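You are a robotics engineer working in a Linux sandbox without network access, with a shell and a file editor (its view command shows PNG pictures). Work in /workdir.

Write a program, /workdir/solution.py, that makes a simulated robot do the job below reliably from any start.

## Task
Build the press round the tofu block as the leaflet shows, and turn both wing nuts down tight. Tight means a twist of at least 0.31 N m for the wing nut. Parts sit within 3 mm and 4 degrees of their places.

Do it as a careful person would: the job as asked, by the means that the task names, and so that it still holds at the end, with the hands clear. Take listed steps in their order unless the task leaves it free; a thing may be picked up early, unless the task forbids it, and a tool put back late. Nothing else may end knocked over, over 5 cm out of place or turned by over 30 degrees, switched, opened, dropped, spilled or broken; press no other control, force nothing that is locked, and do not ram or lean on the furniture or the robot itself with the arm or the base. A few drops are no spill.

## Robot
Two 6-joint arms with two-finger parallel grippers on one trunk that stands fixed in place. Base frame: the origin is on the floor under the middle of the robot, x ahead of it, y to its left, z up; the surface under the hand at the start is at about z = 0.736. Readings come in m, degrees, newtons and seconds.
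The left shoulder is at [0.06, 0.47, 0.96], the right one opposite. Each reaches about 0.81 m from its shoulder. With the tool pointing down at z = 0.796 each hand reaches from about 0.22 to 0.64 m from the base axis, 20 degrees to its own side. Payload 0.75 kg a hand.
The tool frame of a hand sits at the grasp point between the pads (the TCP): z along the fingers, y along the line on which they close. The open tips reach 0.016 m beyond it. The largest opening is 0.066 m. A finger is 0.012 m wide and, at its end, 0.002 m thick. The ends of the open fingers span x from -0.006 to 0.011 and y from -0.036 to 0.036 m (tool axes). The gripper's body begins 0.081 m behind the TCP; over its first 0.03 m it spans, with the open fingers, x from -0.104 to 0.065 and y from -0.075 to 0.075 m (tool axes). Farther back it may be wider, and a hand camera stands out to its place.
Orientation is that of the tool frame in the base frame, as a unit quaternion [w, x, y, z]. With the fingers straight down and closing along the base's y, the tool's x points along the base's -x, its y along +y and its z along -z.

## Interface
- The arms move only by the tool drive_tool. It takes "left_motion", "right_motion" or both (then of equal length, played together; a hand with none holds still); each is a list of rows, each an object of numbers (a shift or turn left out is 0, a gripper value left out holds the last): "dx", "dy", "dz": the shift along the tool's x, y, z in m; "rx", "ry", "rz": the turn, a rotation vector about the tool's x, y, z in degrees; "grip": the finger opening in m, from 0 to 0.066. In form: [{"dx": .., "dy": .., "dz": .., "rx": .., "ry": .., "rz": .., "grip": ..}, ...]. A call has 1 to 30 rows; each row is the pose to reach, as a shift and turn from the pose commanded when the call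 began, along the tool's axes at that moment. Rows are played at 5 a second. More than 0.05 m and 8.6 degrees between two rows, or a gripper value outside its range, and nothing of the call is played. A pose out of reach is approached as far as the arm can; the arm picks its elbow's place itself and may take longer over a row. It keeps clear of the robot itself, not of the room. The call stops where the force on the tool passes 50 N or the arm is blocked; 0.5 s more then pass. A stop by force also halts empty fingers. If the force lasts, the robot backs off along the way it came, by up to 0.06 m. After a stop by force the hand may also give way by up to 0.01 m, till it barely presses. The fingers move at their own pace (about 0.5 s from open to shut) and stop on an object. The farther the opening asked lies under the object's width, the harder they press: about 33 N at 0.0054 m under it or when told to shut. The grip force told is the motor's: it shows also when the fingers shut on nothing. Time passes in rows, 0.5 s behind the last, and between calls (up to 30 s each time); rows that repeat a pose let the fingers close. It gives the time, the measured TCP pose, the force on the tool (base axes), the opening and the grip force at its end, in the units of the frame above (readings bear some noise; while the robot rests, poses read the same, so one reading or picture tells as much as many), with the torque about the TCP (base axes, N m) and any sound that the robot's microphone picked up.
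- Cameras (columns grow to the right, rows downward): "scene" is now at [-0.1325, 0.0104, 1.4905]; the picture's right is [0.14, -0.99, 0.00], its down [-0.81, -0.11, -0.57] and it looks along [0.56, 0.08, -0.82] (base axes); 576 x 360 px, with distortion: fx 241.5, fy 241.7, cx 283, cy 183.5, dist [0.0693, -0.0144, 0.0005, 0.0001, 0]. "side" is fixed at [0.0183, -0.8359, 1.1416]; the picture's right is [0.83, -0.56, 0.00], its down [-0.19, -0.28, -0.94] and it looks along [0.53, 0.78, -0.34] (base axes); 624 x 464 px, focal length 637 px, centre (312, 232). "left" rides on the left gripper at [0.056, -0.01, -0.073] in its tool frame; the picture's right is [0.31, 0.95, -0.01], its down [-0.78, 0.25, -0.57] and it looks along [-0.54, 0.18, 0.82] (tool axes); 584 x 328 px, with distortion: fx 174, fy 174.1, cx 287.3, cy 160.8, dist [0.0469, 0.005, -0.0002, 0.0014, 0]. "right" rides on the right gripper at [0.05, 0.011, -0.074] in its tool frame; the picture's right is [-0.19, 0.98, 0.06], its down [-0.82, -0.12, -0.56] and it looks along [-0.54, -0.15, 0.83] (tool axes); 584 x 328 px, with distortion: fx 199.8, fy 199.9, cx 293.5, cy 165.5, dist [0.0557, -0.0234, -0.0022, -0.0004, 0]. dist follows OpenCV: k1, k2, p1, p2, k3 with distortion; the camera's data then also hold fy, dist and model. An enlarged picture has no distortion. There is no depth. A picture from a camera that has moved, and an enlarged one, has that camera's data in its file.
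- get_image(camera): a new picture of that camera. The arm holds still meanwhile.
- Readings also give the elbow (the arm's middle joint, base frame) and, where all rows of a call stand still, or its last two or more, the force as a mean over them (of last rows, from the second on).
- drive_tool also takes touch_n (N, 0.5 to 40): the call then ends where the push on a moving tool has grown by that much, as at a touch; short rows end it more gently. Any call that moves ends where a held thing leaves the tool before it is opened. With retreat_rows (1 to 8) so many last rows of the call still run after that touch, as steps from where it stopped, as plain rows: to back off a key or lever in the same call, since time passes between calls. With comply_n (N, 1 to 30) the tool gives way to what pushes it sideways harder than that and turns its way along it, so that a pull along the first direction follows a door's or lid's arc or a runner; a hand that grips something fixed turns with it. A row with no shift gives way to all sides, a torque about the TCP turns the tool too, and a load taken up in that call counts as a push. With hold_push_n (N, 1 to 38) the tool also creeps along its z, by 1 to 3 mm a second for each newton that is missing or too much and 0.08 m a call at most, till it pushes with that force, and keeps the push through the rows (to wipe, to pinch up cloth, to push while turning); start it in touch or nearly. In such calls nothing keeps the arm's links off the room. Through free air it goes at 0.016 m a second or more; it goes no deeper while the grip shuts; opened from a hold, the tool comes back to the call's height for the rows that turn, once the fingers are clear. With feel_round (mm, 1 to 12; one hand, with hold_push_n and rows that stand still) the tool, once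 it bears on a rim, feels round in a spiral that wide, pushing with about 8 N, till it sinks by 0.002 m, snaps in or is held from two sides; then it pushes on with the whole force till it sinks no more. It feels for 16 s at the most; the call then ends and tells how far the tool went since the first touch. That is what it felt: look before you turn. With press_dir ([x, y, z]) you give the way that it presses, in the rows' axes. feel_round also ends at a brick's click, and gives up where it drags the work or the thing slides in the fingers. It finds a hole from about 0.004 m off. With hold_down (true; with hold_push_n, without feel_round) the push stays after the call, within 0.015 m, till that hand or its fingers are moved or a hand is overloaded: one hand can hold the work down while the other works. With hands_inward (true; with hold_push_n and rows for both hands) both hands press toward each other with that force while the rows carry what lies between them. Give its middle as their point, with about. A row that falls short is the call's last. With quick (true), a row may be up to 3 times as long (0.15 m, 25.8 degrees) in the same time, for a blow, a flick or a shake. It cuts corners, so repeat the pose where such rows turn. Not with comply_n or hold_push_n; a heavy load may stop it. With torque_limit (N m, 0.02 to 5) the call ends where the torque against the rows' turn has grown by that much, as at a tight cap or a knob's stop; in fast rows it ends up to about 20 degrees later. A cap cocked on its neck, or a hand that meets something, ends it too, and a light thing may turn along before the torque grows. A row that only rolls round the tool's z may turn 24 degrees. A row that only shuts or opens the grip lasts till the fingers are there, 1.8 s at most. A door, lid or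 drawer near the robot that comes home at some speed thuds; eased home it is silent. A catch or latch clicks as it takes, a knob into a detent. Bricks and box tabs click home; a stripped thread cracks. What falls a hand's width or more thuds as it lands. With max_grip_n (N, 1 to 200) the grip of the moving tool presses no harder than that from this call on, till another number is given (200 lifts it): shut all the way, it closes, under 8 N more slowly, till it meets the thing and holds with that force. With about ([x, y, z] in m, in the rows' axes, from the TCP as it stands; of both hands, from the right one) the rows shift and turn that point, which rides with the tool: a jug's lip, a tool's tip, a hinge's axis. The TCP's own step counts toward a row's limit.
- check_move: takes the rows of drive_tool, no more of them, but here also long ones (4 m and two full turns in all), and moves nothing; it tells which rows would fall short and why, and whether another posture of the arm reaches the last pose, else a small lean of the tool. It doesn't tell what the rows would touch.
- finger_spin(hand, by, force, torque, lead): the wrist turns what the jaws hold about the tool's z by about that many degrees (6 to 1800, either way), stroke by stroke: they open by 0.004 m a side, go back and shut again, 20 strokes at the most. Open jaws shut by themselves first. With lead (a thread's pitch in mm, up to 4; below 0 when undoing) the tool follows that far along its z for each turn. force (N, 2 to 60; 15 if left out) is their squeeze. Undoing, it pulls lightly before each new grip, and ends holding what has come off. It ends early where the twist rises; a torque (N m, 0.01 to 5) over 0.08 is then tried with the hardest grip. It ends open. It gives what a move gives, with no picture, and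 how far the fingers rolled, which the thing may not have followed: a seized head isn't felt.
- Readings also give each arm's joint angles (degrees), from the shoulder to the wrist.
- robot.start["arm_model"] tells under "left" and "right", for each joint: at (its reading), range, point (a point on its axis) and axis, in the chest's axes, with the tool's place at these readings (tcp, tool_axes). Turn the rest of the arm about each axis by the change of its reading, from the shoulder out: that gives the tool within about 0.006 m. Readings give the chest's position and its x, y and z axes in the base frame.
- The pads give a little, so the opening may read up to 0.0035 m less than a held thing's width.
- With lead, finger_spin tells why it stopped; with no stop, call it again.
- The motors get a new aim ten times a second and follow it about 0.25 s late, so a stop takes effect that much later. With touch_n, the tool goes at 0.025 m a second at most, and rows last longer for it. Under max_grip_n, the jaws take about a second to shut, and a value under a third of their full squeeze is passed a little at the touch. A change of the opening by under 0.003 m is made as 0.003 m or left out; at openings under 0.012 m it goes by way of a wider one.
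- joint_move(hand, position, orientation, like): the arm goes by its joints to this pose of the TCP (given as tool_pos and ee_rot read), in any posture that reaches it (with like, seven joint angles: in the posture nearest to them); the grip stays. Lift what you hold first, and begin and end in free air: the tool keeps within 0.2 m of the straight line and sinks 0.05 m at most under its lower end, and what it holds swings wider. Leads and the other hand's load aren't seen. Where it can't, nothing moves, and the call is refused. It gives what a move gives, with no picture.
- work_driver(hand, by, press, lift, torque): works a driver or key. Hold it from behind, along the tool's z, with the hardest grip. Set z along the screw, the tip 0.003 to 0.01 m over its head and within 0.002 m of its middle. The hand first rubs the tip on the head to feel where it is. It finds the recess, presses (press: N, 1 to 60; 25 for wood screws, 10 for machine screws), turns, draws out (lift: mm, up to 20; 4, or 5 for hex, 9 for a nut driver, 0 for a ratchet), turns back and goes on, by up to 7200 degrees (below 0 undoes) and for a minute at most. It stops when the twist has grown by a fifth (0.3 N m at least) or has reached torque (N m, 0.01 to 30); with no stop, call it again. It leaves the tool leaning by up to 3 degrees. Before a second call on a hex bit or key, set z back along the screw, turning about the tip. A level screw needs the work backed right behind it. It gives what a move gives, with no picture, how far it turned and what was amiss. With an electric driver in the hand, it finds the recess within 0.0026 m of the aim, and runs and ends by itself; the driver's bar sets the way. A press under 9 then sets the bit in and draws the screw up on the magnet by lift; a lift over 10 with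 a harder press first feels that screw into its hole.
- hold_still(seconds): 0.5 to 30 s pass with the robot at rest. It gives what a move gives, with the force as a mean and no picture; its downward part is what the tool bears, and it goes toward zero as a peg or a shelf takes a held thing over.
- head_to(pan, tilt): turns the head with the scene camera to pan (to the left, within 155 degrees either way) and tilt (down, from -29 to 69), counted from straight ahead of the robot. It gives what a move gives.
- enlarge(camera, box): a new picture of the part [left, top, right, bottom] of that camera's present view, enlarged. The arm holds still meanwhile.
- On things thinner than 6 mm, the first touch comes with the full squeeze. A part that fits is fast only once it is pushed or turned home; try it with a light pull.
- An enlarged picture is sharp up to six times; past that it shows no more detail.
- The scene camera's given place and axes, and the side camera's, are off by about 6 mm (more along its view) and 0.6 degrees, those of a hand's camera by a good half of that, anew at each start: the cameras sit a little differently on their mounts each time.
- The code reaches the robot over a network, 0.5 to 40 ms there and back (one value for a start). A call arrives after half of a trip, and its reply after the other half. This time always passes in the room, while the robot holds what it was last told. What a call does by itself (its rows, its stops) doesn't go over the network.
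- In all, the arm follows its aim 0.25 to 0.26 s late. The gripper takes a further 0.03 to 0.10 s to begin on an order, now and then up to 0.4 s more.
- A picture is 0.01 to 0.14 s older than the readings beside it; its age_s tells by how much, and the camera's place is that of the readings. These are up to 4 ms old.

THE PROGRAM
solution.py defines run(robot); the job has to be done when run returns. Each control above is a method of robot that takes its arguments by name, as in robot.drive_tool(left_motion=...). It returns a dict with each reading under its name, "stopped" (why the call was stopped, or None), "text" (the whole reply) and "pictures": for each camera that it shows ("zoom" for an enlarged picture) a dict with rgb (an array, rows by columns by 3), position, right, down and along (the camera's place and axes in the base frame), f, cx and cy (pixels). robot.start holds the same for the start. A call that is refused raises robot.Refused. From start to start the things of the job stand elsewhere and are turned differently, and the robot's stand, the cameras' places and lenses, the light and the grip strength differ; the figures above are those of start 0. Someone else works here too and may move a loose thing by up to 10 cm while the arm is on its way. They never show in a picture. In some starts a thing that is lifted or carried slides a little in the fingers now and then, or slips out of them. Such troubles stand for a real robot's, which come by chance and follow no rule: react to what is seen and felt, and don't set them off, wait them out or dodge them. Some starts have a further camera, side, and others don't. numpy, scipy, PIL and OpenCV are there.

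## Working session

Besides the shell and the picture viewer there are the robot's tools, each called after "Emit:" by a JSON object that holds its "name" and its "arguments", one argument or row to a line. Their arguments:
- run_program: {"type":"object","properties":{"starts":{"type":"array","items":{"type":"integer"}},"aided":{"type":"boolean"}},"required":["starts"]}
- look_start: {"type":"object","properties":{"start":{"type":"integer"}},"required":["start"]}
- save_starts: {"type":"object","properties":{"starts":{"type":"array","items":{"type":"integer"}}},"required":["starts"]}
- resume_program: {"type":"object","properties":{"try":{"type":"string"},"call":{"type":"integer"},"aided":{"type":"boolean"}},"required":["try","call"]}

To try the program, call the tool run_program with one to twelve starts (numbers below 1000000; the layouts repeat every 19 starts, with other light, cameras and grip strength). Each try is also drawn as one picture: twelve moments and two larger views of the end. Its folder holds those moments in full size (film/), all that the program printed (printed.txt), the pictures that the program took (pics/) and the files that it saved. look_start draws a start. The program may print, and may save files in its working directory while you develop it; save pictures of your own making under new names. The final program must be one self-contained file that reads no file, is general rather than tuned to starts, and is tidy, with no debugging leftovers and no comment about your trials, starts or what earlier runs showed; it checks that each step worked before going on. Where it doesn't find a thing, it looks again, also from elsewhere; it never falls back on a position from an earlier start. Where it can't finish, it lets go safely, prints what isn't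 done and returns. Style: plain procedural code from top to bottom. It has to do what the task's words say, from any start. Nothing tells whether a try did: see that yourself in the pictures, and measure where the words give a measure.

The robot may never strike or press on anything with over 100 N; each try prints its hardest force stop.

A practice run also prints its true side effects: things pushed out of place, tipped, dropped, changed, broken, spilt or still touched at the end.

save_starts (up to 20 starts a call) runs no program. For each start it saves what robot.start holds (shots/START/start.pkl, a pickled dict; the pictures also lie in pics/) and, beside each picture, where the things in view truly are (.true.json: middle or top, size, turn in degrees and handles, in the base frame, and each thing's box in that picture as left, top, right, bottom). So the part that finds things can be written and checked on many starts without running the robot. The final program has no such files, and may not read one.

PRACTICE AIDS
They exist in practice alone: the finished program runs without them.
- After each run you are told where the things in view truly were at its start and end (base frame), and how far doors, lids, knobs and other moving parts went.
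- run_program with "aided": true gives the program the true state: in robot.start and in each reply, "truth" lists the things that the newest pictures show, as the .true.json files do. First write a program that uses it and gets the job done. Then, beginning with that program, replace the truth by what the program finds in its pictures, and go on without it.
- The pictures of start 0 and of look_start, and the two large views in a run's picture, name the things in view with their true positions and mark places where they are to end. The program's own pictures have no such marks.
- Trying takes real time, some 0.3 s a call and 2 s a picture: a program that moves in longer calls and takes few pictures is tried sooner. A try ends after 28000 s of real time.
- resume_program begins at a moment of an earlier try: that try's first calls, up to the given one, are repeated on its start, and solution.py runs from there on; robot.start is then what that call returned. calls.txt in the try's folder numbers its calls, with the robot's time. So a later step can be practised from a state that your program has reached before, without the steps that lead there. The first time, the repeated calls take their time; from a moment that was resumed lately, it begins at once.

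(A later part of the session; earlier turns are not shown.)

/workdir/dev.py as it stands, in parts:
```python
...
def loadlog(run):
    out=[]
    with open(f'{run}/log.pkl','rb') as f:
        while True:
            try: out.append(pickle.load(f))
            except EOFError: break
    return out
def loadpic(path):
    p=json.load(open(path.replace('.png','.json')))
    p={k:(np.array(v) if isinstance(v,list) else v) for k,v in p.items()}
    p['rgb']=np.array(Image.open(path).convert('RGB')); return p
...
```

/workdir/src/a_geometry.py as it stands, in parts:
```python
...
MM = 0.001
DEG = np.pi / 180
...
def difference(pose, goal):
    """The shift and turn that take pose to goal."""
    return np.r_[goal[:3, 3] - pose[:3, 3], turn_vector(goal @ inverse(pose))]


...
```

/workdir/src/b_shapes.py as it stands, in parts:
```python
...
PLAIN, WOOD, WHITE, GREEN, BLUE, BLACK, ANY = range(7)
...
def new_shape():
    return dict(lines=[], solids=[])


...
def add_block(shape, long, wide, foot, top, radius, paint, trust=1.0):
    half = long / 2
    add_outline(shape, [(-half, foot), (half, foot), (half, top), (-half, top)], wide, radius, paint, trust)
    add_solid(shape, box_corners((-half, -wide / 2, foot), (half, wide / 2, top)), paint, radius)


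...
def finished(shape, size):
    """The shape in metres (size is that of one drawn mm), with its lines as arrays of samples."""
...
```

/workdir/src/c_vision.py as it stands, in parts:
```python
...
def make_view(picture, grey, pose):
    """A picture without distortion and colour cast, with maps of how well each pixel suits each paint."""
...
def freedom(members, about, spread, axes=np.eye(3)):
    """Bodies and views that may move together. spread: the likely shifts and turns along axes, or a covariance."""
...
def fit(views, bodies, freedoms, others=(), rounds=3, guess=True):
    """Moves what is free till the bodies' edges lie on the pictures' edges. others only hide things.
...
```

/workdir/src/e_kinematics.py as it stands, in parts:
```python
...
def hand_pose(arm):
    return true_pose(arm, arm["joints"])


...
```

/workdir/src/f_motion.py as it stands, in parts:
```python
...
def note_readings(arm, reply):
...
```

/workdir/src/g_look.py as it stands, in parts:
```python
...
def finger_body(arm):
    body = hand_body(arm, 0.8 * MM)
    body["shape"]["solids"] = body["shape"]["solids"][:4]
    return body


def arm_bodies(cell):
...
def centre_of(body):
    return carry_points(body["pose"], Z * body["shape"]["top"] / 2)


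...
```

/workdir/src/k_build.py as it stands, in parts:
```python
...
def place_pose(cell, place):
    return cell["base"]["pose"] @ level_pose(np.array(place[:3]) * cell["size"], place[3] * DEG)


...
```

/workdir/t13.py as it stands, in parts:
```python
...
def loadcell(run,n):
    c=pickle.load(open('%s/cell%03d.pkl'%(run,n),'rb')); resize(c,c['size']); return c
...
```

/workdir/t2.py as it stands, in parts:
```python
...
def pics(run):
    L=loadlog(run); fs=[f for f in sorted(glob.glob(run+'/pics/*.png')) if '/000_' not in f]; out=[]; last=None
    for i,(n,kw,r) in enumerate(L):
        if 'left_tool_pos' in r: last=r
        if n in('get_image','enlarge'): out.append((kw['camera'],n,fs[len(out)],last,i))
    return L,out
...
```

View /tmp/m.png

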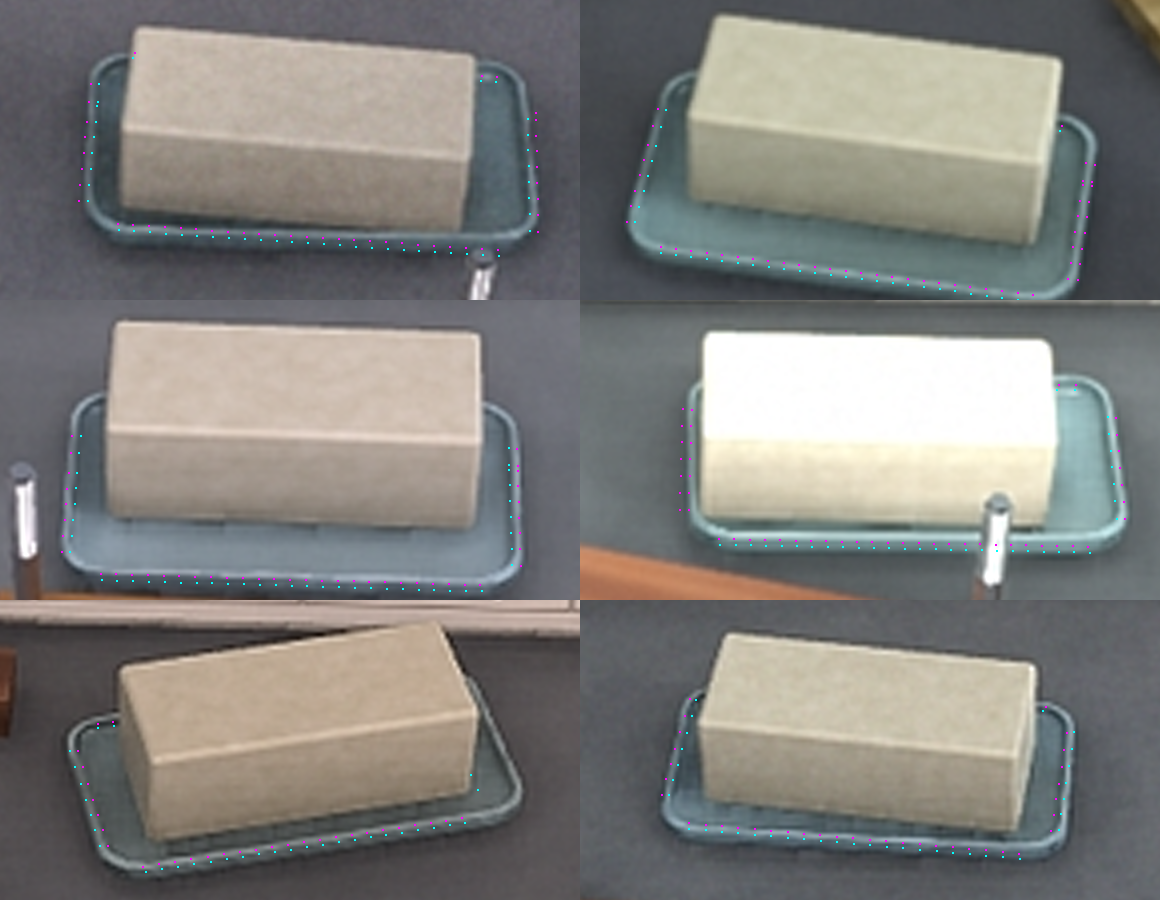

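```bash
cd /workdir && python -c "
from dev import *
L=loadlog('runs/013_start4')
base=set(L[5][2])
for n,(a,k,r) in enumerate(L):
    for x in r:
        if x not in base and n>0 and 'allow' not in x and (n<140 or n>194): print(n,x,str(r[x])[:150])
"; cat > t14.py <<'EOF'
from t13 import *
run='runs/013_start4'; L,P=pics(run); cell=loadcell(run,94); arm=cell['arms'][1]; tofu=cell['parts'][1]
def views(n):
    (c,_,f,r,i),(c2,_,f2,_,_)=[p for p in P if p[4] in(n-1,n)]
    for a in cell['arms']: note_readings(a,r)
    v=make_view(loadpic(f),arm['grey'],hand_pose(arm)@arm['mount']); v.update(hiding=[finger_body(arm)],joints=arm['joints'])
    s=make_view(loadpic(f2),cell['scene']['grey'],cell['scene']['pose']); s['hiding']=arm_bodies(cell); return v,s
v,s=views(90); print(arm['opening']/cell['size'])
for l,w,h in [(114,50,40),(114,48,40),(114,47,40),(114,46,40),(114,45,40),(114,44,40),(114,46,41),(114,46,42),(116,46,40),(116,46,41),(118,46,41)]:
    sh=new_shape(); add_block(sh,l,w,0,h,2.5,WHITE); b=dict(shape=finished(sh,cell['size']),pose=tofu['pose'])
    fit([v,s],[b],[freedom([b],centre_of(b),[.002]*3+[.03]*3)]); print(l,w,h,round(b['match'],2),difference(place_pose(cell,(0,0,24,180)),b['pose'])/np.r_[[MM]*3,[DEG]*3])
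ps=[loadpic(f) for cam,n,f,r,i in P if n=='enlarge' and i in(49,)]
cell=loadcell(run,51); arm=cell['arms'][1]; v,s=views(49)
for l,w,h in [(120,56,24),(120,56,25),(120,56,26),(120,56,27),(120,55,26),(120,54,26),(120,57,26),(119,55,26),(121,56,26),(118,54,26)]:
    sh=new_shape(); add_block(sh,l,w,22,h,.3,WOOD); b=dict(shape=finished(sh,cell['size']),pose=cell['base']['pose'])
    fit([v,s],[b],[freedom([b],centre_of(b),[.0005]*3+[.003]*3)]); print(l,w,h,round(b['match'],2),difference(cell['base']['pose'],b['pose'])/np.r_[[MM]*3,[DEG]*3])
EOF
python t14.py
```

```text
1 time 0.8
1 left_tool_pos [0.3723, 0.1886, 0.9776]
1 left_ee_rot [-0.008, 0.003, 1.0, 0.008]
1 left_contact_force [1.2, -1.0, 0.1]
1 left_ft_torque [0.0, 0.09, 0.0]
1 left_width 0.066
1 left_gripper_force 0.0
1 left_joint angles [42.0, 14.1, 0.0, 87.3, 0.0, 79.9, 41.7]
1 left_elbow [0.1571, 0.3829, 1.237]
1 right_tool_pos [0.3729, -0.1863, 0.9987]
1 right_ee_rot [-0.009, -0.003, 1.0, -0.008]
1 right_contact_force [1.4, 0.4, 1.1]
1 right_ft_torque [-0.08, 0.06, 0.0]
1 right_width 0.066
1 right_gripper_force 0.2
1 right_joint angles [42.1, 13.8, 0.0, 83.6, 0.0, 83.9, 41.8]
1 right_elbow [0.1559, -0.383, 1.2369]
1 chest position [0.0001, 0.0001, 0.9602]
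1 chest axes [[1.0, 0.0, 0.0], [0.0, 1.0, 0.0], [0.0, 0.0, 1.0]]
1 head pan, tilt [-4.0, 51.5]
2 time 1.5
2 left_tool_pos [0.3724, 0.1887, 0.9776]
2 left_ee_rot [-0.008, 0.003, 1.0, 0.008]
2 left_contact_force [1.3, -1.3, -0.1]
2 left_ft_torque [0.02, 0.07, -0.04]
2 left_width 0.066
2 left_gripper_force 0.0
2 left_joint angles [42.0, 14.1, 0.0, 87.3, 0.0, 79.9, 41.7]
2 left_elbow [0.1571, 0.3829, 1.237]
2 right_tool_pos [0.3741, -0.1858, 0.9987]
2 right_ee_rot [-0.006, -0.003, 1.0, -0.005]
2 right_contact_force [3.1, 0.6, 0.3]
2 right_ft_torque [-0.05, 0.02, 0.01]
2 right_width 0.066
2 right_gripper_force 0.1
2 right_joint angles [42.1, 13.8, 0.0, 83.6, 0.0, 83.6, 41.8]
2 right_elbow [0.1559, -0.383, 1.2369]
2 chest position [0.0001, 0.0001, 0.9602]
2 chest axes [[1.0, 0.0, 0.0], [0.0, 1.0, 0.0], [0.0, 0.0, 1.0]]
2 head pan, tilt [-4.0, 51.5]
3 time 5.2
3 left_tool_pos [0.2594, 0.6201, 1.0179]
3 left_ee_rot [0.001, -0.003, 1.0, 0.002]
3 left_contact_force [3.5, 1.7, 1.6]
3 left_mean force [3.19, 2.13, 1.21]
3 left_ft_torque [-0.04, 0.01, 0.08]
3 left_width 0.066
3 left_gripper_force 0.0
3 left_joint angles [-36.8, -20.3, 0.0, 118.7, -0.3, 81.3, -36.5]
3 left_elbow [0.0221, 0.441, 1.2621]
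3 right_tool_pos [0.2616, -0.6211, 1.0186]
3 right_ee_rot [0.003, -0.001, 1.0, -0.002]
3 right_contact_force [3.7, -0.9, 2.1]
3 right_mean force [2.78, -1.7, 1.33]
3 right_ft_torque [0.0, 0.01, -0.05]
3 right_width 0.066
3 right_gripper_force 0.0
3 right_joint angles [-36.9, -20.0, 0.0, 118.4, 0.0, 81.1, -37.0]
3 right_elbow [0.0232, -0.4419, 1.262]
3 chest position [0.0001, 0.0001, 0.9602]
3 chest axes [[1.0, 0.0, 0.0], [0.0, 1.0, 0.0], [0.0, 0.0, 1.0]]
3 head pan, tilt [-4.0, 51.5]
4 time 6.3
4 left_tool_pos [0.2594, 0.6201, 1.0179]
4 left_ee_rot [0.001, -0.003, 1.0, 0.002]
4 left_contact_force [3.4, 1.4, 0.5]
4 left_ft_torque [-0.03, 0.0, 0.05]
4 left_width 0.066
4 left_gripper_force 0.1
4 left_joint angles [-36.8, -20.3, 0.0, 118.7, -0.3, 81.3, -36.5]
4 left_elbow [0.0221, 0.441, 1.2621]
4 right_tool_pos [0.2616, -0.6211, 1.0186]
4 right_ee_rot [0.003, -0.001, 1.0, -0.002]
4 right_contact_force [3.5, -1.1, 1.0]
4 right_ft_torque [0.01, 0.05, -0.08]
4 right_width 0.066
4 right_gripper_force 0.0
4 right_joint angles [-36.9, -20.0, 0.0, 118.4, 0.0, 81.1, -37.0]
4 right_elbow [0.0232, -0.4419, 1.262]
4 chest position [0.0001, 0.0001, 0.9602]
4 chest axes [[1.0, 0.0, 0.0], [0.0, 1.0, 0.0], [0.0, 0.0, 1.0]]
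4 head pan, tilt [0.0, 50.0]
6 2.58 times; it has an f, cx and cy of its own 
7 2.58 times; it has an f, cx and cy of its own 
8 2.58 times; it has an f, cx and cy of its own 
9 time 41.9
9 left_tool_pos [0.4206, 0.3306, 0.9458]
9 left_ee_rot [0.002, 0.969, 0.248, 0.0]
9 left_contact_force [-4.4, 0.9, -0.8]
9 left_mean force [-3.97, 1.96, -0.6]
9 left_ft_torque [0.03, 0.02, 0.04]
9 left_width 0.066
9 left_gripper_force 0.1
9 left_joint angles [21.1, 8.6, 0.0, 101.3, 0.1, 69.9, -130.3]
9 left_elbow [0.1568, 0.4331, 1.248]
9 right_tool_pos [0.2615, -0.6211, 1.0185]
9 right_ee_rot [0.003, -0.001, 1.0, -0.002]
9 right_contact_force [3.3, -2.1, 1.6]
9 right_mean force [3.14, -1.35, 1.62]
9 right_ft_torque [-0.03, 0.05, -0.05]
9 right_width 0.066
9 right_gripper_force 0.0
9 right_joint angles [-36.9, -20.0, 0.0, 118.4, 0.0, 81.1, -37.0]
9 right_elbow [0.0232, -0.4419, 1.262]
9 chest position [0.0001, 0.0001, 0.9602]
9 chest axes [[1.0, 0.0, 0.0], [0.0, 1.0, 0.0], [0.0, 0.0, 1.0]]
9 head pan, tilt [0.1, 50.0]
11 time 45.5
11 left_tool_pos [0.5803, 0.3322, 0.9433]
11 left_ee_rot [0.07, 0.6, 0.779, 0.17]
11 left_contact_force [-6.0, 1.6, -0.3]
11 left_mean force [-5.97, 2.6, -0.5]
11 left_ft_torque [0.01, 0.06, -0.01]
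11 left_width 0.066
11 left_gripper_force 0.1
11 left_joint angles [20.8, 28.8, 0.0, 73.7, -18.0, 64.9, -48.6]
11 left_elbow [0.244, 0.4, 1.194]
11 right_tool_pos [0.2615, -0.6211, 1.0185]
11 right_ee_rot [0.003, -0.001, 1.0, -0.002]
11 right_contact_force [3.8, -1.4, 1.1]
11 right_mean force [3.21, -1.3, 1.4]
11 right_ft_torque [0.02, 0.05, -0.06]
11 right_width 0.066
11 right_gripper_force 0.1
11 right_joint angles [-36.9, -20.0, 0.0, 118.4, 0.0, 81.1, -37.0]
11 right_elbow [0.0232, -0.4419, 1.262]
11 chest position [0.0001, 0.0001, 0.9602]
11 chest axes [[1.0, 0.0, 0.0], [0.0, 1.0, 0.0], [0.0, 0.0, 1.0]]
11 head pan, tilt [0.1, 50.0]
13 time 48.7
13 left_tool_pos [0.5186, 0.1801, 0.9457]
13 left_ee_rot [0.116, 0.272, 0.931, -0.212]
13 left_contact_force [6.5, -2.6, -1.1]
13 left_mean force [6.53, -2.67, -0.04]
13 left_ft_torque [0.1, 0.02, -0.08]
13 left_width 0.066
13 left_gripper_force 0.1
13 left_joint angles [24.3, 27.5, 0.0, 77.3, 25.7, 60.2, -18.3]
13 left_elbow [0.2339, 0.391, 1.199]
13 right_tool_pos [0.2615, -0.6211, 1.0185]
13 right_ee_rot [0.003, -0.001, 1.0, -0.002]
13 right_contact_force [4.0, -1.7, 2.1]
13 right_mean force [3.08, -1.13, 1.54]
13 right_ft_torque [-0.02, 0.03, -0.06]
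13 right_width 0.066
13 right_gripper_force 0.1
13 right_joint angles [-36.9, -20.0, 0.0, 118.4, 0.0, 81.1, -37.0]
13 right_elbow [0.0232, -0.4419, 1.262]
13 chest position [0.0001, 0.0001, 0.9602]
13 chest axes [[1.0, 0.0, 0.0], [0.0, 1.0, 0.0], [0.0, 0.0, 1.0]]
13 head pan, tilt [0.1, 50.0]
15 time 51.8
15 left_tool_pos [0.4177, 0.0783, 0.9459]
15 left_ee_rot [0.22, -0.191, 0.949, -0.119]
15 left_contact_force [3.1, -4.5, -0.1]
15 left_mean force [4.34, -5.25, -0.26]
15 left_ft_torque [0.06, 0.07, -0.03]
15 left_width 0.066
15 left_gripper_force 0.1
15 left_joint angles [53.9, 21.6, 0.0, 87.1, -22.5, 49.7, 88.0]
15 left_elbow [0.158, 0.3358, 1.2171]
15 right_tool_pos [0.2615, -0.6211, 1.0185]
15 right_ee_rot [0.003, -0.001, 1.0, -0.002]
15 right_contact_force [3.3, -2.2, 0.7]
15 right_mean force [3.31, -1.53, 1.4]
15 right_ft_torque [0.0, 0.08, -0.06]
15 right_width 0.066
15 right_gripper_force 0.1
15 right_joint angles [-36.9, -20.0, 0.0, 118.4, 0.0, 81.1, -37.0]
15 right_elbow [0.0232, -0.4419, 1.262]
15 chest position [0.0001, 0.0001, 0.9602]
15 chest axes [[1.0, 0.0, 0.0], [0.0, 1.0, 0.0], [0.0, 0.0, 1.0]]
15 head pan, tilt [0.1, 50.0]
17 time 55.4
17 left_tool_pos [0.3615, 0.1697, 0.9456]
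17 left_ee_rot [0.085, 0.733, -0.675, -0.002]
17 left_contact_force [4.7, -3.4, -0.4]
17 left_mean force [4.34, -3.64, -0.18]
17 left_ft_torque [0.03, -0.06, -0.07]
17 left_width 0.066
17 left_gripper_force 0.1
17 left_joint angles [40.3, 16.1, 0.0, 91.3, 10.2, 73.6, 132.0]
17 left_elbow [0.1669, 0.3789, 1.232]
17 right_tool_pos [0.2615, -0.6211, 1.0185]
17 right_ee_rot [0.003, -0.001, 1.0, -0.002]
17 right_contact_force [2.8, -1.3, 1.1]
17 right_mean force [3.26, -1.29, 1.38]
17 right_ft_torque [0.0, 0.05, -0.1]
17 right_width 0.066
17 right_gripper_force 0.0
17 right_joint angles [-36.9, -20.0, 0.0, 118.4, 0.0, 81.1, -37.0]
17 right_elbow [0.0232, -0.4419, 1.262]
17 chest position [0.0001, 0.0001, 0.9602]
17 chest axes [[1.0, 0.0, 0.0], [0.0, 1.0, 0.0], [0.0, 0.0, 1.0]]
17 head pan, tilt [0.1, 50.0]
19 time 60.4
19 left_tool_pos [0.2607, 0.6211, 1.0168]
19 left_ee_rot [0.002, -0.004, 1.0, 0.0]
19 left_contact_force [2.1, 0.3, 0.9]
19 left_mean force [2.89, 1.43, 1.14]
19 left_ft_torque [0.03, -0.05, 0.1]
19 left_width 0.066
19 left_gripper_force 0.1
19 left_joint angles [-37.0, -19.9, 0.0, 118.7, 0.0, 81.1, -36.5]
19 left_elbow [0.023, 0.4419, 1.2618]
19 right_tool_pos [0.2615, -0.6211, 1.0185]
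19 right_ee_rot [0.003, -0.001, 1.0, -0.002]
19 right_contact_force [3.3, -2.1, 1.5]
19 right_mean force [3.3, -1.25, 1.06]
19 right_ft_torque [0.0, 0.04, -0.03]
19 right_width 0.066
19 right_gripper_force 0.1
19 right_joint angles [-36.9, -20.0, 0.0, 118.4, 0.0, 81.1, -37.0]
19 right_elbow [0.0232, -0.4419, 1.262]
19 chest position [0.0001, 0.0001, 0.9602]
19 chest axes [[1.0, 0.0, 0.0], [0.0, 1.0, 0.0], [0.0, 0.0, 1.0]]
19 head pan, tilt [0.1, 50.0]
20 time 66.4
20 left_tool_pos [0.2606, 0.6211, 1.0168]
20 left_ee_rot [0.002, -0.004, 1.0, 0.0]
20 left_contact_force [2.6, 0.8, 0.7]
20 left_mean force [2.46, 0.99, 0.49]
20 left_ft_torque [0.01, -0.06, 0.08]
20 left_width 0.066
20 left_gripper_force 0.0
20 left_joint angles [-37.0, -19.9, 0.0, 118.7, 0.0, 81.1, -36.5]
20 left_elbow [0.023, 0.4419, 1.2618]
20 right_tool_pos [0.4195, -0.3291, 0.9461]
20 right_ee_rot [-0.001, 0.968, -0.251, 0.002]
20 right_contact_force [-3.4, -2.0, -0.1]
20 right_mean force [-3.58, -1.21, -0.71]
20 right_ft_torque [0.03, 0.03, -0.07]
20 right_width 0.066
20 right_gripper_force 0.0
20 right_joint angles [21.4, 8.4, 0.0, 101.5, -0.1, 69.8, -129.5]
20 right_elbow [0.156, -0.4317, 1.248]
20 chest position [0.0001, 0.0001, 0.9602]
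20 chest axes [[1.0, 0.0, 0.0], [0.0, 1.0, 0.0], [0.0, 0.0, 1.0]]
20 head pan, tilt [0.1, 50.0]
22 time 69.9
22 left_tool_pos [0.2606, 0.6211, 1.0168]
22 left_ee_rot [0.002, -0.004, 1.0, 0.0]
22 left_contact_force [2.6, 1.2, 1.8]
22 left_mean force [2.38, 0.88, 0.83]
22 left_ft_torque [0.03, -0.04, 0.07]
22 left_width 0.066
22 left_gripper_force 0.0
22 left_joint angles [-37.0, -19.9, 0.0, 118.7, 0.0, 81.1, -36.5]
22 left_elbow [0.023, 0.4419, 1.2618]
22 right_tool_pos [0.5803, -0.3316, 0.9436]
22 right_ee_rot [0.168, -0.599, 0.779, 0.071]
22 right_contact_force [-4.3, -1.0, -0.3]
22 right_mean force [-6.18, -0.59, -0.55]
22 right_ft_torque [0.02, 0.06, 0.07]
22 right_width 0.066
22 right_gripper_force 0.1
22 right_joint angles [9.0, 29.0, 0.0, 73.2, 17.9, 65.4, -71.9]
22 right_elbow [0.2551, -0.4391, 1.194]
22 chest position [0.0001, 0.0001, 0.9602]
22 chest axes [[1.0, 0.0, 0.0], [0.0, 1.0, 0.0], [0.0, 0.0, 1.0]]
22 head pan, tilt [0.1, 50.0]
24 time 72.7
24 left_tool_pos [0.2606, 0.6211, 1.0168]
24 left_ee_rot [0.002, -0.004, 1.0, 0.0]
24 left_contact_force [2.1, 0.8, 0.5]
24 left_mean force [2.49, 0.96, 0.8]
24 left_ft_torque [0.05, -0.12, 0.08]
24 left_width 0.066
24 left_gripper_force 0.0
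24 left_joint angles [-37.0, -19.9, 0.0, 118.7, 0.0, 81.1, -36.6]
24 left_elbow [0.023, 0.4419, 1.2618]
24 right_tool_pos [0.5197, -0.1813, 0.9455]
24 right_ee_rot [0.213, -0.268, 0.932, -0.118]
24 right_contact_force [6.6, 4.1, 0.6]
24 right_mean force [6.23, 4.5, -0.01]
24 right_ft_torque [-0.05, 0.09, 0.0]
24 right_width 0.066
24 right_gripper_force 0.0
24 right_joint angles [40.1, 27.4, 0.0, 77.5, -25.8, 59.9, 18.0]
24 right_elbow [0.2059, -0.347, 1.1991]
24 chest position [0.0001, 0.0001, 0.9602]
24 chest axes [[1.0, 0.0, 0.0], [0.0, 1.0, 0.0], [0.0, 0.0, 1.0]]
24 head pan, tilt [0.1, 50.0]
26 time 76.1
26 left_tool_pos [0.2606, 0.6211, 1.0168]
26 left_ee_rot [0.002, -0.004, 1.0, 0.0]
26 left_contact_force [2.2, 0.7, 0.6]
26 left_mean force [2.47, 0.78, 1.05]
26 left_ft_torque [-0.01, -0.06, 0.05]
26 left_width 0.066
26 left_gripper_force 0.0
26 left_joint angles [-37.0, -19.9, 0.0, 118.7, 0.0, 81.1, -36.6]
26 left_elbow [0.023, 0.4419, 1.2618]
26 right_tool_pos [0.4212, -0.0809, 0.9455]
26 right_ee_rot [0.004, 0.191, 0.95, 0.249]
26 right_contact_force [4.8, 4.7, -0.9]
26 right_mean force [5.72, 3.96, 0.2]
26 right_ft_torque [-0.09, 0.0, 0.11]
26 right_width 0.066
26 right_gripper_force 0.1
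26 right_joint angles [40.9, 21.8, 0.0, 86.9, 22.3, 49.8, 52.3]
26 right_elbow [0.186, -0.361, 1.217]
26 chest position [0.0001, 0.0001, 0.9602]
26 chest axes [[1.0, 0.0, 0.0], [0.0, 1.0, 0.0], [0.0, 0.0, 1.0]]
26 head pan, tilt [0.1, 50.0]
28 time 79.6
28 left_tool_pos [0.2606, 0.6211, 1.0167]
28 left_ee_rot [0.002, -0.004, 1.0, 0.0]
28 left_contact_force [3.3, 1.7, 1.3]
28 left_mean force [2.47, 1.12, 0.62]
28 left_ft_torque [-0.02, -0.09, 0.08]
28 left_width 0.066
28 left_gripper_force 0.0
28 left_joint angles [-37.0, -19.9, 0.0, 118.7, 0.0, 81.1, -36.6]
28 left_elbow [0.023, 0.4419, 1.2618]
28 right_tool_pos [0.3595, -0.1709, 0.9466]
28 right_ee_rot [0.085, 0.733, 0.674, 0.005]
28 right_contact_force [5.1, 4.2, -0.4]
28 right_mean force [4.25, 4.42, -0.34]
28 right_ft_torque [-0.05, 0.07, -0.02]
28 right_width 0.066
28 right_gripper_force 0.0
28 right_joint angles [49.6, 15.6, 0.0, 91.8, -10.2, 73.6, 147.3]
28 right_elbow [0.149, -0.365, 1.233]
28 chest position [0.0001, 0.0001, 0.9602]
28 chest axes [[1.0, 0.0, 0.0], [0.0, 1.0, 0.0], [0.0, 0.0, 1.0]]
28 head pan, tilt [0.1, 50.0]
30 time 84.6
30 left_tool_pos [0.2606, 0.6211, 1.0167]
30 left_ee_rot [0.002, -0.004, 1.0, 0.0]
30 left_contact_force [2.6, 0.6, 1.0]
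30 left_mean force [2.56, 1.22, 0.93]
30 left_ft_torque [0.02, -0.08, 0.07]
30 left_width 0.066
30 left_gripper_force 0.1
30 left_joint angles [-37.0, -19.9, 0.0, 118.7, 0.0, 81.1, -36.6]
30 left_elbow [0.023, 0.4419, 1.2618]
30 right_tool_pos [0.2609, -0.6184, 1.0157]
30 right_ee_rot [0.002, 0.003, 1.0, 0.0]
30 right_contact_force [3.6, -2.1, 1.3]
30 right_mean force [3.44, -1.69, 1.37]
30 right_ft_torque [-0.06, -0.02, -0.1]
30 right_width 0.066
30 right_gripper_force 0.1
30 right_joint angles [-36.5, -20.1, 0.0, 119.1, 0.1, 80.9, -36.3]
30 right_elbow [0.022, -0.4419, 1.262]
30 chest position [0.0001, 0.0001, 0.9602]
30 chest axes [[1.0, 0.0, 0.0], [0.0, 1.0, 0.0], [0.0, 0.0, 1.0]]
30 head pan, tilt [0.1, 50.0]
31 time 92.9
31 left_tool_pos [0.4912, 0.0409, 0.8298]
31 left_ee_rot [0.318, 0.031, 0.948, 0.0]
31 left_contact_force [1.6, -0.5, 1.1]
31 left_ft_torque [0.03, 0.07, -0.03]
31 left_width 0.036
31 left_gripper_force 0.0
31 left_joint angles [53.8, 46.4, 0.0, 70.3, -40.9, 46.4, 74.5]
31 left_elbow [0.212, 0.2619, 1.1239]
31 right_tool_pos [0.2609, -0.6183, 1.0157]
31 right_ee_rot [0.002, 0.003, 1.0, 0.0]
31 right_contact_force [3.5, -0.4, 0.9]
31 right_ft_torque [-0.07, -0.03, -0.06]
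31 right_width 0.066
31 right_gripper_force 0.1
31 right_joint angles [-36.5, -20.1, 0.0, 119.1, 0.1, 80.9, -36.3]
31 right_elbow [0.022, -0.4419, 1.262]
31 chest position [0.0001, 0.0001, 0.9602]
31 chest axes [[1.0, 0.0, 0.0], [0.0, 1.0, 0.0], [0.0, 0.0, 1.0]]
31 head pan, tilt [0.1, 50.0]
32 time 93.8
32 left_tool_pos [0.4911, 0.041, 0.8293]
32 left_ee_rot [0.318, 0.031, 0.948, 0.0]
32 left_contact_force [0.5, 0.6, 1.8]
32 left_mean force [0.36, -0.07, 1.87]
32 left_ft_torque [0.04, 0.03, 0.0]
32 left_width 0.036
32 left_gripper_force 0.1
32 left_joint angles [53.8, 46.4, 0.0, 70.3, -40.9, 46.4, 74.5]
32 left_elbow [0.2131, 0.2611, 1.1239]
32 right_tool_pos [0.2609, -0.6183, 1.0157]
32 right_ee_rot [0.002, 0.003, 1.0, 0.0]
32 right_contact_force [2.9, -1.0, 1.6]
32 right_mean force [3.51, -1.56, 1.25]
32 right_ft_torque [-0.06, -0.02, -0.06]
32 right_width 0.066
32 right_gripper_force 0.1
32 right_joint angles [-36.5, -20.1, 0.0, 119.1, 0.1, 80.9, -36.3]
< truncated lines 388-1635 >
...ngles [-36.8, -20.1, 0.0, 118.5, 0.0, 81.0, -36.7]
128 right_elbow [0.0221, -0.4419, 1.2619]
128 chest position [0.0001, 0.0001, 0.9602]
128 chest axes [[1.0, 0.0, 0.0], [0.0, 1.0, 0.0], [0.0, 0.0, 1.0]]
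128 head pan, tilt [0.1, 50.0]
129 time 310.2
129 left_tool_pos [0.5105, 0.205, 0.8011]
129 left_ee_rot [0.035, 0.736, 0.674, 0.059]
129 left_contact_force [-0.3, -0.1, -3.2]
129 left_mean force [0.07, -0.32, -3.13]
129 left_ft_torque [-0.01, -0.06, 0.05]
129 left_width 0.0116
129 left_gripper_force 32.9
129 left_joint angles [32.5, 41.1, 0.0, 78.4, -6.7, 55.1, -58.9]
129 left_elbow [0.264, 0.34, 1.1468]
129 right_tool_pos [0.2615, -0.6207, 1.0184]
129 right_ee_rot [0.005, 0.001, 1.0, -0.003]
129 right_contact_force [2.7, -1.2, 1.4]
129 right_mean force [3.18, -2.02, 1.24]
129 right_ft_torque [0.0, -0.08, 0.0]
129 right_width 0.0571
129 right_gripper_force 0.1
129 right_joint angles [-36.8, -20.1, 0.0, 118.5, 0.0, 81.0, -36.7]
129 right_elbow [0.0221, -0.4419, 1.2619]
129 chest position [0.0001, 0.0001, 0.9602]
129 chest axes [[1.0, 0.0, 0.0], [0.0, 1.0, 0.0], [0.0, 0.0, 1.0]]
129 head pan, tilt [0.1, 50.0]
131 4.93 times; it has an f, cx and cy of its own 
132 time 317.3
132 left_tool_pos [0.2719, -0.0421, 0.883]
132 left_ee_rot [0.148, 0.687, 0.695, 0.151]
132 left_contact_force [0.4, -0.4, 1.5]
132 left_ft_torque [0.08, 0.07, 0.0]
132 left_width 0.0116
132 left_gripper_force 32.5
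132 left_joint angles [75.9, 40.9, 0.0, 65.2, -25.4, 70.0, -5.5]
132 left_elbow [0.119, 0.2359, 1.1479]
132 right_tool_pos [0.2615, -0.6207, 1.0184]
132 right_ee_rot [0.005, 0.001, 1.0, -0.003]
132 right_contact_force [3.1, -2.2, 1.7]
132 right_ft_torque [-0.02, -0.08, 0.03]
132 right_width 0.0571
132 right_gripper_force 0.0
132 right_joint angles [-36.8, -20.1, 0.0, 118.5, 0.0, 81.0, -36.7]
132 right_elbow [0.0221, -0.4419, 1.2619]
132 chest position [0.0001, 0.0001, 0.9602]
132 chest axes [[1.0, 0.0, 0.0], [0.0, 1.0, 0.0], [0.0, 0.0, 1.0]]
132 head pan, tilt [0.1, 50.0]
133 time 319.0
133 left_tool_pos [0.2712, -0.0389, 0.8258]
133 left_ee_rot [0.149, 0.685, 0.696, 0.151]
133 left_contact_force [0.4, -1.1, 0.9]
133 left_mean force [0.29, -0.83, 1.83]
133 left_ft_torque [0.08, 0.04, -0.04]
133 left_width 0.0116
133 left_gripper_force 33.4
133 left_joint angles [75.9, 44.6, 0.0, 69.9, -27.1, 62.5, -1.2]
133 left_elbow [0.1218, 0.2248, 1.1318]
133 right_tool_pos [0.2615, -0.6207, 1.0184]
133 right_ee_rot [0.005, 0.001, 1.0, -0.003]
133 right_contact_force [2.7, -2.3, 1.7]
133 right_mean force [3.27, -1.35, 1.3]
133 right_ft_torque [-0.02, -0.04, 0.06]
133 right_width 0.0571
133 right_gripper_force 0.1
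133 right_joint angles [-36.8, -20.1, 0.0, 118.5, 0.0, 81.0, -36.7]
133 right_elbow [0.0221, -0.4419, 1.2619]
133 chest position [0.0001, 0.0001, 0.9602]
133 chest axes [[1.0, 0.0, 0.0], [0.0, 1.0, 0.0], [0.0, 0.0, 1.0]]
133 head pan, tilt [0.1, 50.0]
135 3.81 times; it has an f, cx and cy of its own 
136 time 322.0
136 left_tool_pos [0.2713, -0.0404, 0.8003]
136 left_ee_rot [0.156, 0.688, 0.692, 0.152]
136 left_contact_force [0.8, -0.4, 1.8]
136 left_mean force [0.95, -1.19, 1.76]
136 left_ft_torque [0.08, 0.06, -0.01]
136 left_width 0.0116
136 left_gripper_force 33.3
136 left_joint angles [76.1, 47.0, 0.0, 70.9, -28.8, 58.8, 0.8]
136 left_elbow [0.1231, 0.2181, 1.1209]
136 right_tool_pos [0.2615, -0.6207, 1.0184]
136 right_ee_rot [0.005, 0.001, 1.0, -0.003]
136 right_contact_force [2.8, -1.5, 1.5]
136 right_mean force [3.21, -1.75, 1.34]
136 right_ft_torque [-0.05, -0.07, 0.05]
136 right_width 0.0571
136 right_gripper_force 0.1
136 right_joint angles [-36.8, -20.1, 0.0, 118.5, 0.0, 81.0, -36.7]
136 right_elbow [0.0221, -0.4419, 1.2619]
136 chest position [0.0001, 0.0001, 0.9602]
136 chest axes [[1.0, 0.0, 0.0], [0.0, 1.0, 0.0], [0.0, 0.0, 1.0]]
136 head pan, tilt [0.1, 50.0]
137 time 323.5
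137 left_tool_pos [0.2709, -0.0397, 0.7963]
137 left_ee_rot [0.155, 0.689, 0.692, 0.152]
137 left_contact_force [1.3, 0.9, 0.7]
137 left_mean force [0.34, 0.29, 1.48]
137 left_ft_torque [0.04, 0.02, -0.02]
137 left_width 0.0116
137 left_gripper_force 33.4
137 left_joint angles [76.1, 47.2, 0.0, 71.2, -28.9, 58.5, 0.9]
137 left_elbow [0.1229, 0.2171, 1.1199]
137 right_tool_pos [0.2615, -0.6207, 1.0184]
137 right_ee_rot [0.005, 0.001, 1.0, -0.003]
137 right_contact_force [3.1, -2.2, 0.9]
137 right_mean force [3.24, -1.56, 0.72]
137 right_ft_torque [-0.02, -0.06, 0.04]
137 right_width 0.0571
137 right_gripper_force 0.0
137 right_joint angles [-36.8, -20.1, 0.0, 118.5, 0.0, 81.0, -36.7]
137 right_elbow [0.0221, -0.4419, 1.2619]
137 chest position [0.0001, 0.0001, 0.9602]
137 chest axes [[1.0, 0.0, 0.0], [0.0, 1.0, 0.0], [0.0, 0.0, 1.0]]
137 head pan, tilt [0.1, 50.0]
139 3.86 times; it has an f, cx and cy of its own 
195 time 422.1
195 left_tool_pos [0.2702, -0.0453, 0.8608]
195 left_ee_rot [0.161, 0.683, 0.694, 0.161]
195 left_contact_force [0.0, 0.6, -2.1]
195 left_mean force [-0.06, -0.31, -2.98]
195 left_ft_torque [-0.05, -0.02, 0.01]
195 left_width 0.0167
195 left_gripper_force 0.0
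195 left_joint angles [76.7, 42.8, 0.0, 66.6, -28.0, 67.0, -2.0]
195 left_elbow [0.1171, 0.229, 1.1401]
195 right_tool_pos [0.2613, -0.6207, 1.0183]
195 right_ee_rot [0.005, 0.002, 1.0, -0.003]
195 right_contact_force [3.1, -1.1, 0.5]
195 right_mean force [3.13, -1.92, 1.1]
195 right_ft_torque [-0.02, -0.05, 0.07]
195 right_width 0.0571
195 right_gripper_force 0.1
195 right_joint angles [-36.8, -20.1, 0.0, 118.5, 0.0, 81.0, -36.7]
195 right_elbow [0.0221, -0.4419, 1.2619]
195 chest position [0.0001, 0.0001, 0.9602]
195 chest axes [[1.0, 0.0, 0.0], [0.0, 1.0, 0.0], [0.0, 0.0, 1.0]]
195 head pan, tilt [0.1, 50.0]
197 3.89 times; it has an f, cx and cy of its own 
198 time 450.1
198 left_tool_pos [0.2549, 0.6237, 0.9993]
198 left_ee_rot [-0.015, 0.008, 1.0, -0.023]
198 left_contact_force [3.7, 1.9, 1.1]
198 left_ft_torque [0.07, 0.01, 0.04]
198 left_width 0.0167
198 left_gripper_force 0.1
198 left_joint angles [-39.0, -17.6, 0.0, 120.2, 0.9, 80.5, -40.1]
198 left_elbow [0.0329, 0.449, 1.2641]
198 right_tool_pos [0.2613, -0.6207, 1.0183]
198 right_ee_rot [0.005, 0.002, 1.0, -0.003]
198 right_contact_force [2.9, -2.6, 0.7]
198 right_ft_torque [-0.01, -0.07, 0.04]
198 right_width 0.0571
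198 right_gripper_force 0.0
198 right_joint angles [-36.8, -20.1, 0.0, 118.6, 0.0, 81.0, -36.7]
198 right_elbow [0.0221, -0.4419, 1.2619]
198 chest position [0.0001, 0.0001, 0.9602]
198 chest axes [[1.0, 0.0, 0.0], [0.0, 1.0, 0.0], [0.0, 0.0, 1.0]]
198 head pan, tilt [0.1, 50.0]
199 time 451.2
199 left_tool_pos [0.2453, 0.6247, 0.9996]
199 left_ee_rot [-0.011, -0.004, 1.0, -0.028]
199 left_contact_force [4.0, 2.2, 0.5]
199 left_mean force [3.48, 2.18, 0.81]
199 left_ft_torque [0.03, 0.07, 0.07]
199 left_width 0.0167
199 left_gripper_force 0.0
199 left_joint angles [-41.1, -19.0, 0.0, 121.3, 1.6, 80.8, -41.0]
199 left_elbow [0.0289, 0.443, 1.263]
199 right_tool_pos [0.2613, -0.6207, 1.0183]
199 right_ee_rot [0.005, 0.002, 1.0, -0.003]
199 right_contact_force [2.0, -1.8, 1.5]
199 right_mean force [2.39, -1.83, 1.2]
199 right_ft_torque [-0.02, -0.06, 0.07]
199 right_width 0.0571
199 right_gripper_force 0.1
199 right_joint angles [-36.8, -20.1, 0.0, 118.6, 0.0, 81.0, -36.7]
199 right_elbow [0.0221, -0.4419, 1.2619]
199 chest position [0.0001, 0.0001, 0.9602]
199 chest axes [[1.0, 0.0, 0.0], [0.0, 1.0, 0.0], [0.0, 0.0, 1.0]]
199 head pan, tilt [0.1, 50.0]
200 time 456.4
200 left_tool_pos [0.2453, 0.6247, 0.9996]
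200 left_ee_rot [-0.011, -0.004, 1.0, -0.028]
200 left_contact_force [3.7, 2.1, 0.7]
200 left_mean force [3.37, 1.51, 1.0]
200 left_ft_torque [0.01, 0.07, 0.05]
200 left_width 0.0167
200 left_gripper_force 0.1
200 left_joint angles [-41.1, -19.0, 0.0, 121.3, 1.6, 80.8, -41.0]
200 left_elbow [0.0289, 0.443, 1.263]
200 right_tool_pos [0.5164, -0.2387, 0.817]
200 right_ee_rot [0.004, -0.052, 0.999, -0.007]
200 right_contact_force [-3.2, -1.8, 1.1]
200 right_mean force [-5.47, -3.06, 0.13]
200 right_ft_torque [-0.05, 0.07, -0.05]
200 right_width 0.0391
200 right_gripper_force 0.0
200 right_joint angles [27.2, 40.9, 0.0, 75.0, -1.0, 64.0, 21.7]
200 right_elbow [0.2751, -0.3601, 1.148]
200 chest position [0.0001, 0.0001, 0.9602]
200 chest axes [[1.0, 0.0, 0.0], [0.0, 1.0, 0.0], [0.0, 0.0, 1.0]]
200 head pan, tilt [0.1, 50.0]
202 5.99 times; it has an f, cx and cy of its own 
203 time 458.5
203 left_tool_pos [0.2453, 0.6247, 0.9996]
203 left_ee_rot [-0.011, -0.004, 1.0, -0.028]
203 left_contact_force [3.4, 3.5, 1.0]
203 left_mean force [3.19, 1.87, 0.89]
203 left_ft_torque [-0.01, 0.1, 0.06]
203 left_width 0.0167
203 left_gripper_force 0.0
203 left_joint angles [-41.1, -19.0, 0.0, 121.3, 1.6, 80.8, -41.0]
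203 left_elbow [0.0289, 0.443, 1.263]
203 right_tool_pos [0.5189, -0.2379, 0.8078]
203 right_ee_rot [0.007, -0.054, 0.998, -0.007]
203 right_contact_force [-4.3, -2.4, 0.6]
203 right_mean force [-4.34, -2.5, 1.01]
203 right_ft_torque [-0.01, 0.08, -0.04]
203 right_width 0.0391
203 right_gripper_force 0.1
203 right_joint angles [27.2, 42.1, 0.0, 74.7, -1.1, 62.9, 21.4]
203 right_elbow [0.278, -0.3576, 1.1432]
203 chest position [0.0001, 0.0001, 0.9602]
203 chest axes [[1.0, 0.0, 0.0], [0.0, 1.0, 0.0], [0.0, 0.0, 1.0]]
203 head pan, tilt [0.1, 50.0]
204 time 460.9
204 left_tool_pos [0.2453, 0.6247, 0.9996]
204 left_ee_rot [-0.011, -0.004, 1.0, -0.028]
204 left_contact_force [3.1, 2.8, 1.7]
204 left_mean force [3.03, 2.01, 1.21]
204 left_ft_torque [-0.03, 0.07, 0.07]
204 left_width 0.0167
204 left_gripper_force 0.1
204 left_joint angles [-41.1, -19.0, 0.0, 121.3, 1.6, 80.8, -41.0]
204 left_elbow [0.0289, 0.443, 1.263]
204 right_tool_pos [0.5177, -0.2371, 0.7909]
204 right_ee_rot [0.007, -0.053, 0.999, -0.005]
204 right_contact_force [-0.7, -0.9, 1.5]
204 right_mean force [-0.18, -0.51, 1.65]
204 right_ft_torque [-0.03, 0.01, 0.06]
204 right_width 0.0391
204 right_gripper_force 0.1
204 right_joint angles [27.3, 43.5, 0.0, 75.7, -1.0, 60.3, 21.6]
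204 right_elbow [0.282, -0.3558, 1.137]
204 chest position [0.0001, 0.0001, 0.9602]
204 chest axes [[1.0, 0.0, 0.0], [0.0, 1.0, 0.0], [0.0, 0.0, 1.0]]
204 head pan, tilt [0.1, 50.0]
205 time 462.6
205 left_tool_pos [0.2453, 0.6247, 0.9996]
205 left_ee_rot [-0.011, -0.004, 1.0, -0.028]
205 left_contact_force [3.7, 1.5, 1.4]
205 left_mean force [3.02, 1.66, 1.03]
205 left_ft_torque [-0.04, 0.06, 0.05]
205 left_width 0.0167
205 left_gripper_force 0.0
205 left_joint angles [-41.1, -19.0, 0.0, 121.3, 1.6, 80.8, -41.0]
205 left_elbow [0.0289, 0.443, 1.263]
205 right_tool_pos [0.5171, -0.2392, 0.7834]
205 right_ee_rot [0.005, -0.052, 0.999, -0.009]
205 right_contact_force [-1.7, -1.5, 1.7]
205 right_mean force [-1.72, -1.28, 1.4]
205 right_ft_torque [0.0, 0.03, 0.03]
205 right_width 0.0391
205 right_gripper_force 0.0
205 right_joint angles [27.3, 44.3, 0.0, 75.7, -1.4, 60.0, 21.9]
205 right_elbow [0.2841, -0.3539, 1.1329]
205 chest position [0.0001, 0.0001, 0.9602]
205 chest axes [[1.0, 0.0, 0.0], [0.0, 1.0, 0.0], [0.0, 0.0, 1.0]]
205 head pan, tilt [0.1, 50.0]
206 time 463.9
206 left_tool_pos [0.2453, 0.6247, 0.9996]
206 left_ee_rot [-0.011, -0.004, 1.0, -0.028]
206 left_contact_force [2.9, 2.3, 1.6]
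206 left_mean force [3.09, 1.97, 1.07]
206 left_ft_torque [-0.02, 0.05, 0.08]
206 left_width 0.0167
206 left_gripper_force 0.0
206 left_joint angles [-41.1, -19.0, 0.0, 121.3, 1.6, 80.8, -41.0]
206 left_elbow [0.0289, 0.443, 1.263]
206 right_tool_pos [0.5173, -0.2392, 0.7834]
206 right_ee_rot [0.005, -0.052, 0.999, -0.01]
206 right_contact_force [-1.3, -1.2, 3.1]
206 right_mean force [-1.4, -1.3, 2.38]
206 right_ft_torque [-0.06, 0.11, 0.07]
206 right_width 0.0116
206 right_gripper_force 33.3
206 right_joint angles [27.3, 44.3, 0.0, 75.7, -1.5, 59.9, 22.0]
206 right_elbow [0.2841, -0.3539, 1.1329]
206 chest position [0.0001, 0.0001, 0.9602]
206 chest axes [[1.0, 0.0, 0.0], [0.0, 1.0, 0.0], [0.0, 0.0, 1.0]]
206 head pan, tilt [0.1, 50.0]
207 time 466.3
207 left_tool_pos [0.2454, 0.6248, 0.9996]
207 left_ee_rot [-0.011, -0.004, 1.0, -0.028]
207 left_contact_force [0.4, 0.3, 0.2]
207 left_ft_torque [0.02, 0.06, -0.03]
207 left_width 0.0167
207 left_gripper_force 0.1
207 left_joint angles [-41.1, -19.0, 0.0, 121.3, 1.6, 80.8, -41.0]
207 left_elbow [0.0289, 0.443, 1.263]
207 right_tool_pos [0.517, -0.2406, 0.8184]
207 right_ee_rot [0.006, -0.054, 0.998, -0.01]
207 right_contact_force [-0.2, 0.3, 0.4]
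207 right_ft_torque [0.03, 0.03, 0.03]
207 right_width 0.0
207 right_gripper_force 24.9
207 right_joint angles [27.1, 40.7, 0.0, 75.1, -1.4, 64.1, 21.6]
207 right_elbow [0.274, -0.36, 1.1481]
207 chest position [0.0001, 0.0001, 0.9602]
207 chest axes [[1.0, 0.0, 0.0], [0.0, 1.0, 0.0], [0.0, 0.0, 1.0]]
207 head pan, tilt [0.1, 50.0]
207 stopped in row 8 (right hand) the held thing left the tool; the commanded pose is now the measured one
208 time 467.0
208 left_tool_pos [0.2454, 0.6248, 0.9996]
208 left_ee_rot [-0.011, -0.004, 1.0, -0.028]
208 left_contact_force [0.3, 0.5, -0.1]
208 left_ft_torque [0.02, 0.07, 0.01]
208 left_width 0.0167
208 left_gripper_force 0.0
208 left_joint angles [-41.1, -19.0, 0.0, 121.3, 1.6, 80.8, -41.0]
208 left_elbow [0.0289, 0.443, 1.263]
208 right_tool_pos [0.5164, -0.2407, 0.8182]
208 right_ee_rot [0.004, -0.053, 0.999, -0.009]
208 right_contact_force [-1.7, -1.5, -1.4]
208 right_ft_torque [0.02, -0.06, 0.04]
208 right_width 0.0
208 right_gripper_force 24.8
208 right_joint angles [27.1, 40.7, 0.0, 75.1, -1.3, 64.3, 21.6]
208 right_elbow [0.274, -0.36, 1.1481]
208 chest position [0.0001, 0.0001, 0.9602]
208 chest axes [[1.0, 0.0, 0.0], [0.0, 1.0, 0.0], [0.0, 0.0, 1.0]]
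208 head pan, tilt [0.1, 50.0]
210 6.00 times; it has an f, cx and cy of its own 
212 6.00 times; it has an f, cx and cy of its own 
45.41470806012294
114 50 40 0.42 [  0.73   1.14   1.89  -1.72   0.4  179.98]
114 48 40 0.4 [  -2.58    1.99    0.64    0.89    1.32 -179.53]
114 47 40 0.5 [  -2.29    1.85    0.74   -0.07    1.28 -179.62]
114 46 40 0.56 [  -1.85    1.48    1.28    1.22    0.45 -179.93]
114 45 40 0.63 [ -1.67   1.05   1.94  -2.01   0.42 179.82]
114 44 40 0.54 [ -1.84   0.7    2.45  -1.01   1.27 179.28]
114 46 41 0.52 [  -1.87    1.47    0.23    1.15    0.45 -179.93]
114 46 42 0.52 [  -1.87    1.47   -0.8     1.14    0.41 -179.93]
116 46 40 0.53 [ -1.72   1.36   1.12  -1.35  -0.06 179.93]
116 46 41 0.49 [ -1.77   1.34   0.08  -1.24  -0.05 179.94]
118 46 41 0.49 [  -1.86   -0.6     0.21    1.13    0.45 -179.93]
120 56 24 0.53 [ 0.31 -0.05  0.19  0.01  0.   -0.01]
120 56 25 0.58 [ 0.08 -0.03  0.05  0.01 -0.   -0.01]
120 56 26 0.61 [-0.16 -0.01 -0.1   0.   -0.01 -0.  ]
120 56 27 0.62 [-0.37  0.04 -0.24  0.   -0.01 -0.  ]
120 55 26 0.56 [-0.23  0.   -0.13  0.01 -0.03 -0.01]
120 54 26 0.51 [-0.18 -0.02 -0.1   0.01 -0.03 -0.01]
120 57 26 0.64 [-0.04  0.03 -0.05 -0.    0.01  0.  ]
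119 55 26 0.56 [-0.24 -0.08 -0.11  0.01 -0.03 -0.01]
121 56 26 0.6 [-0.16  0.12 -0.12  0.   -0.01 -0.01]
118 54 26 0.5 [-0.15 -0.1  -0.03  0.   -0.02 -0.  ]
```

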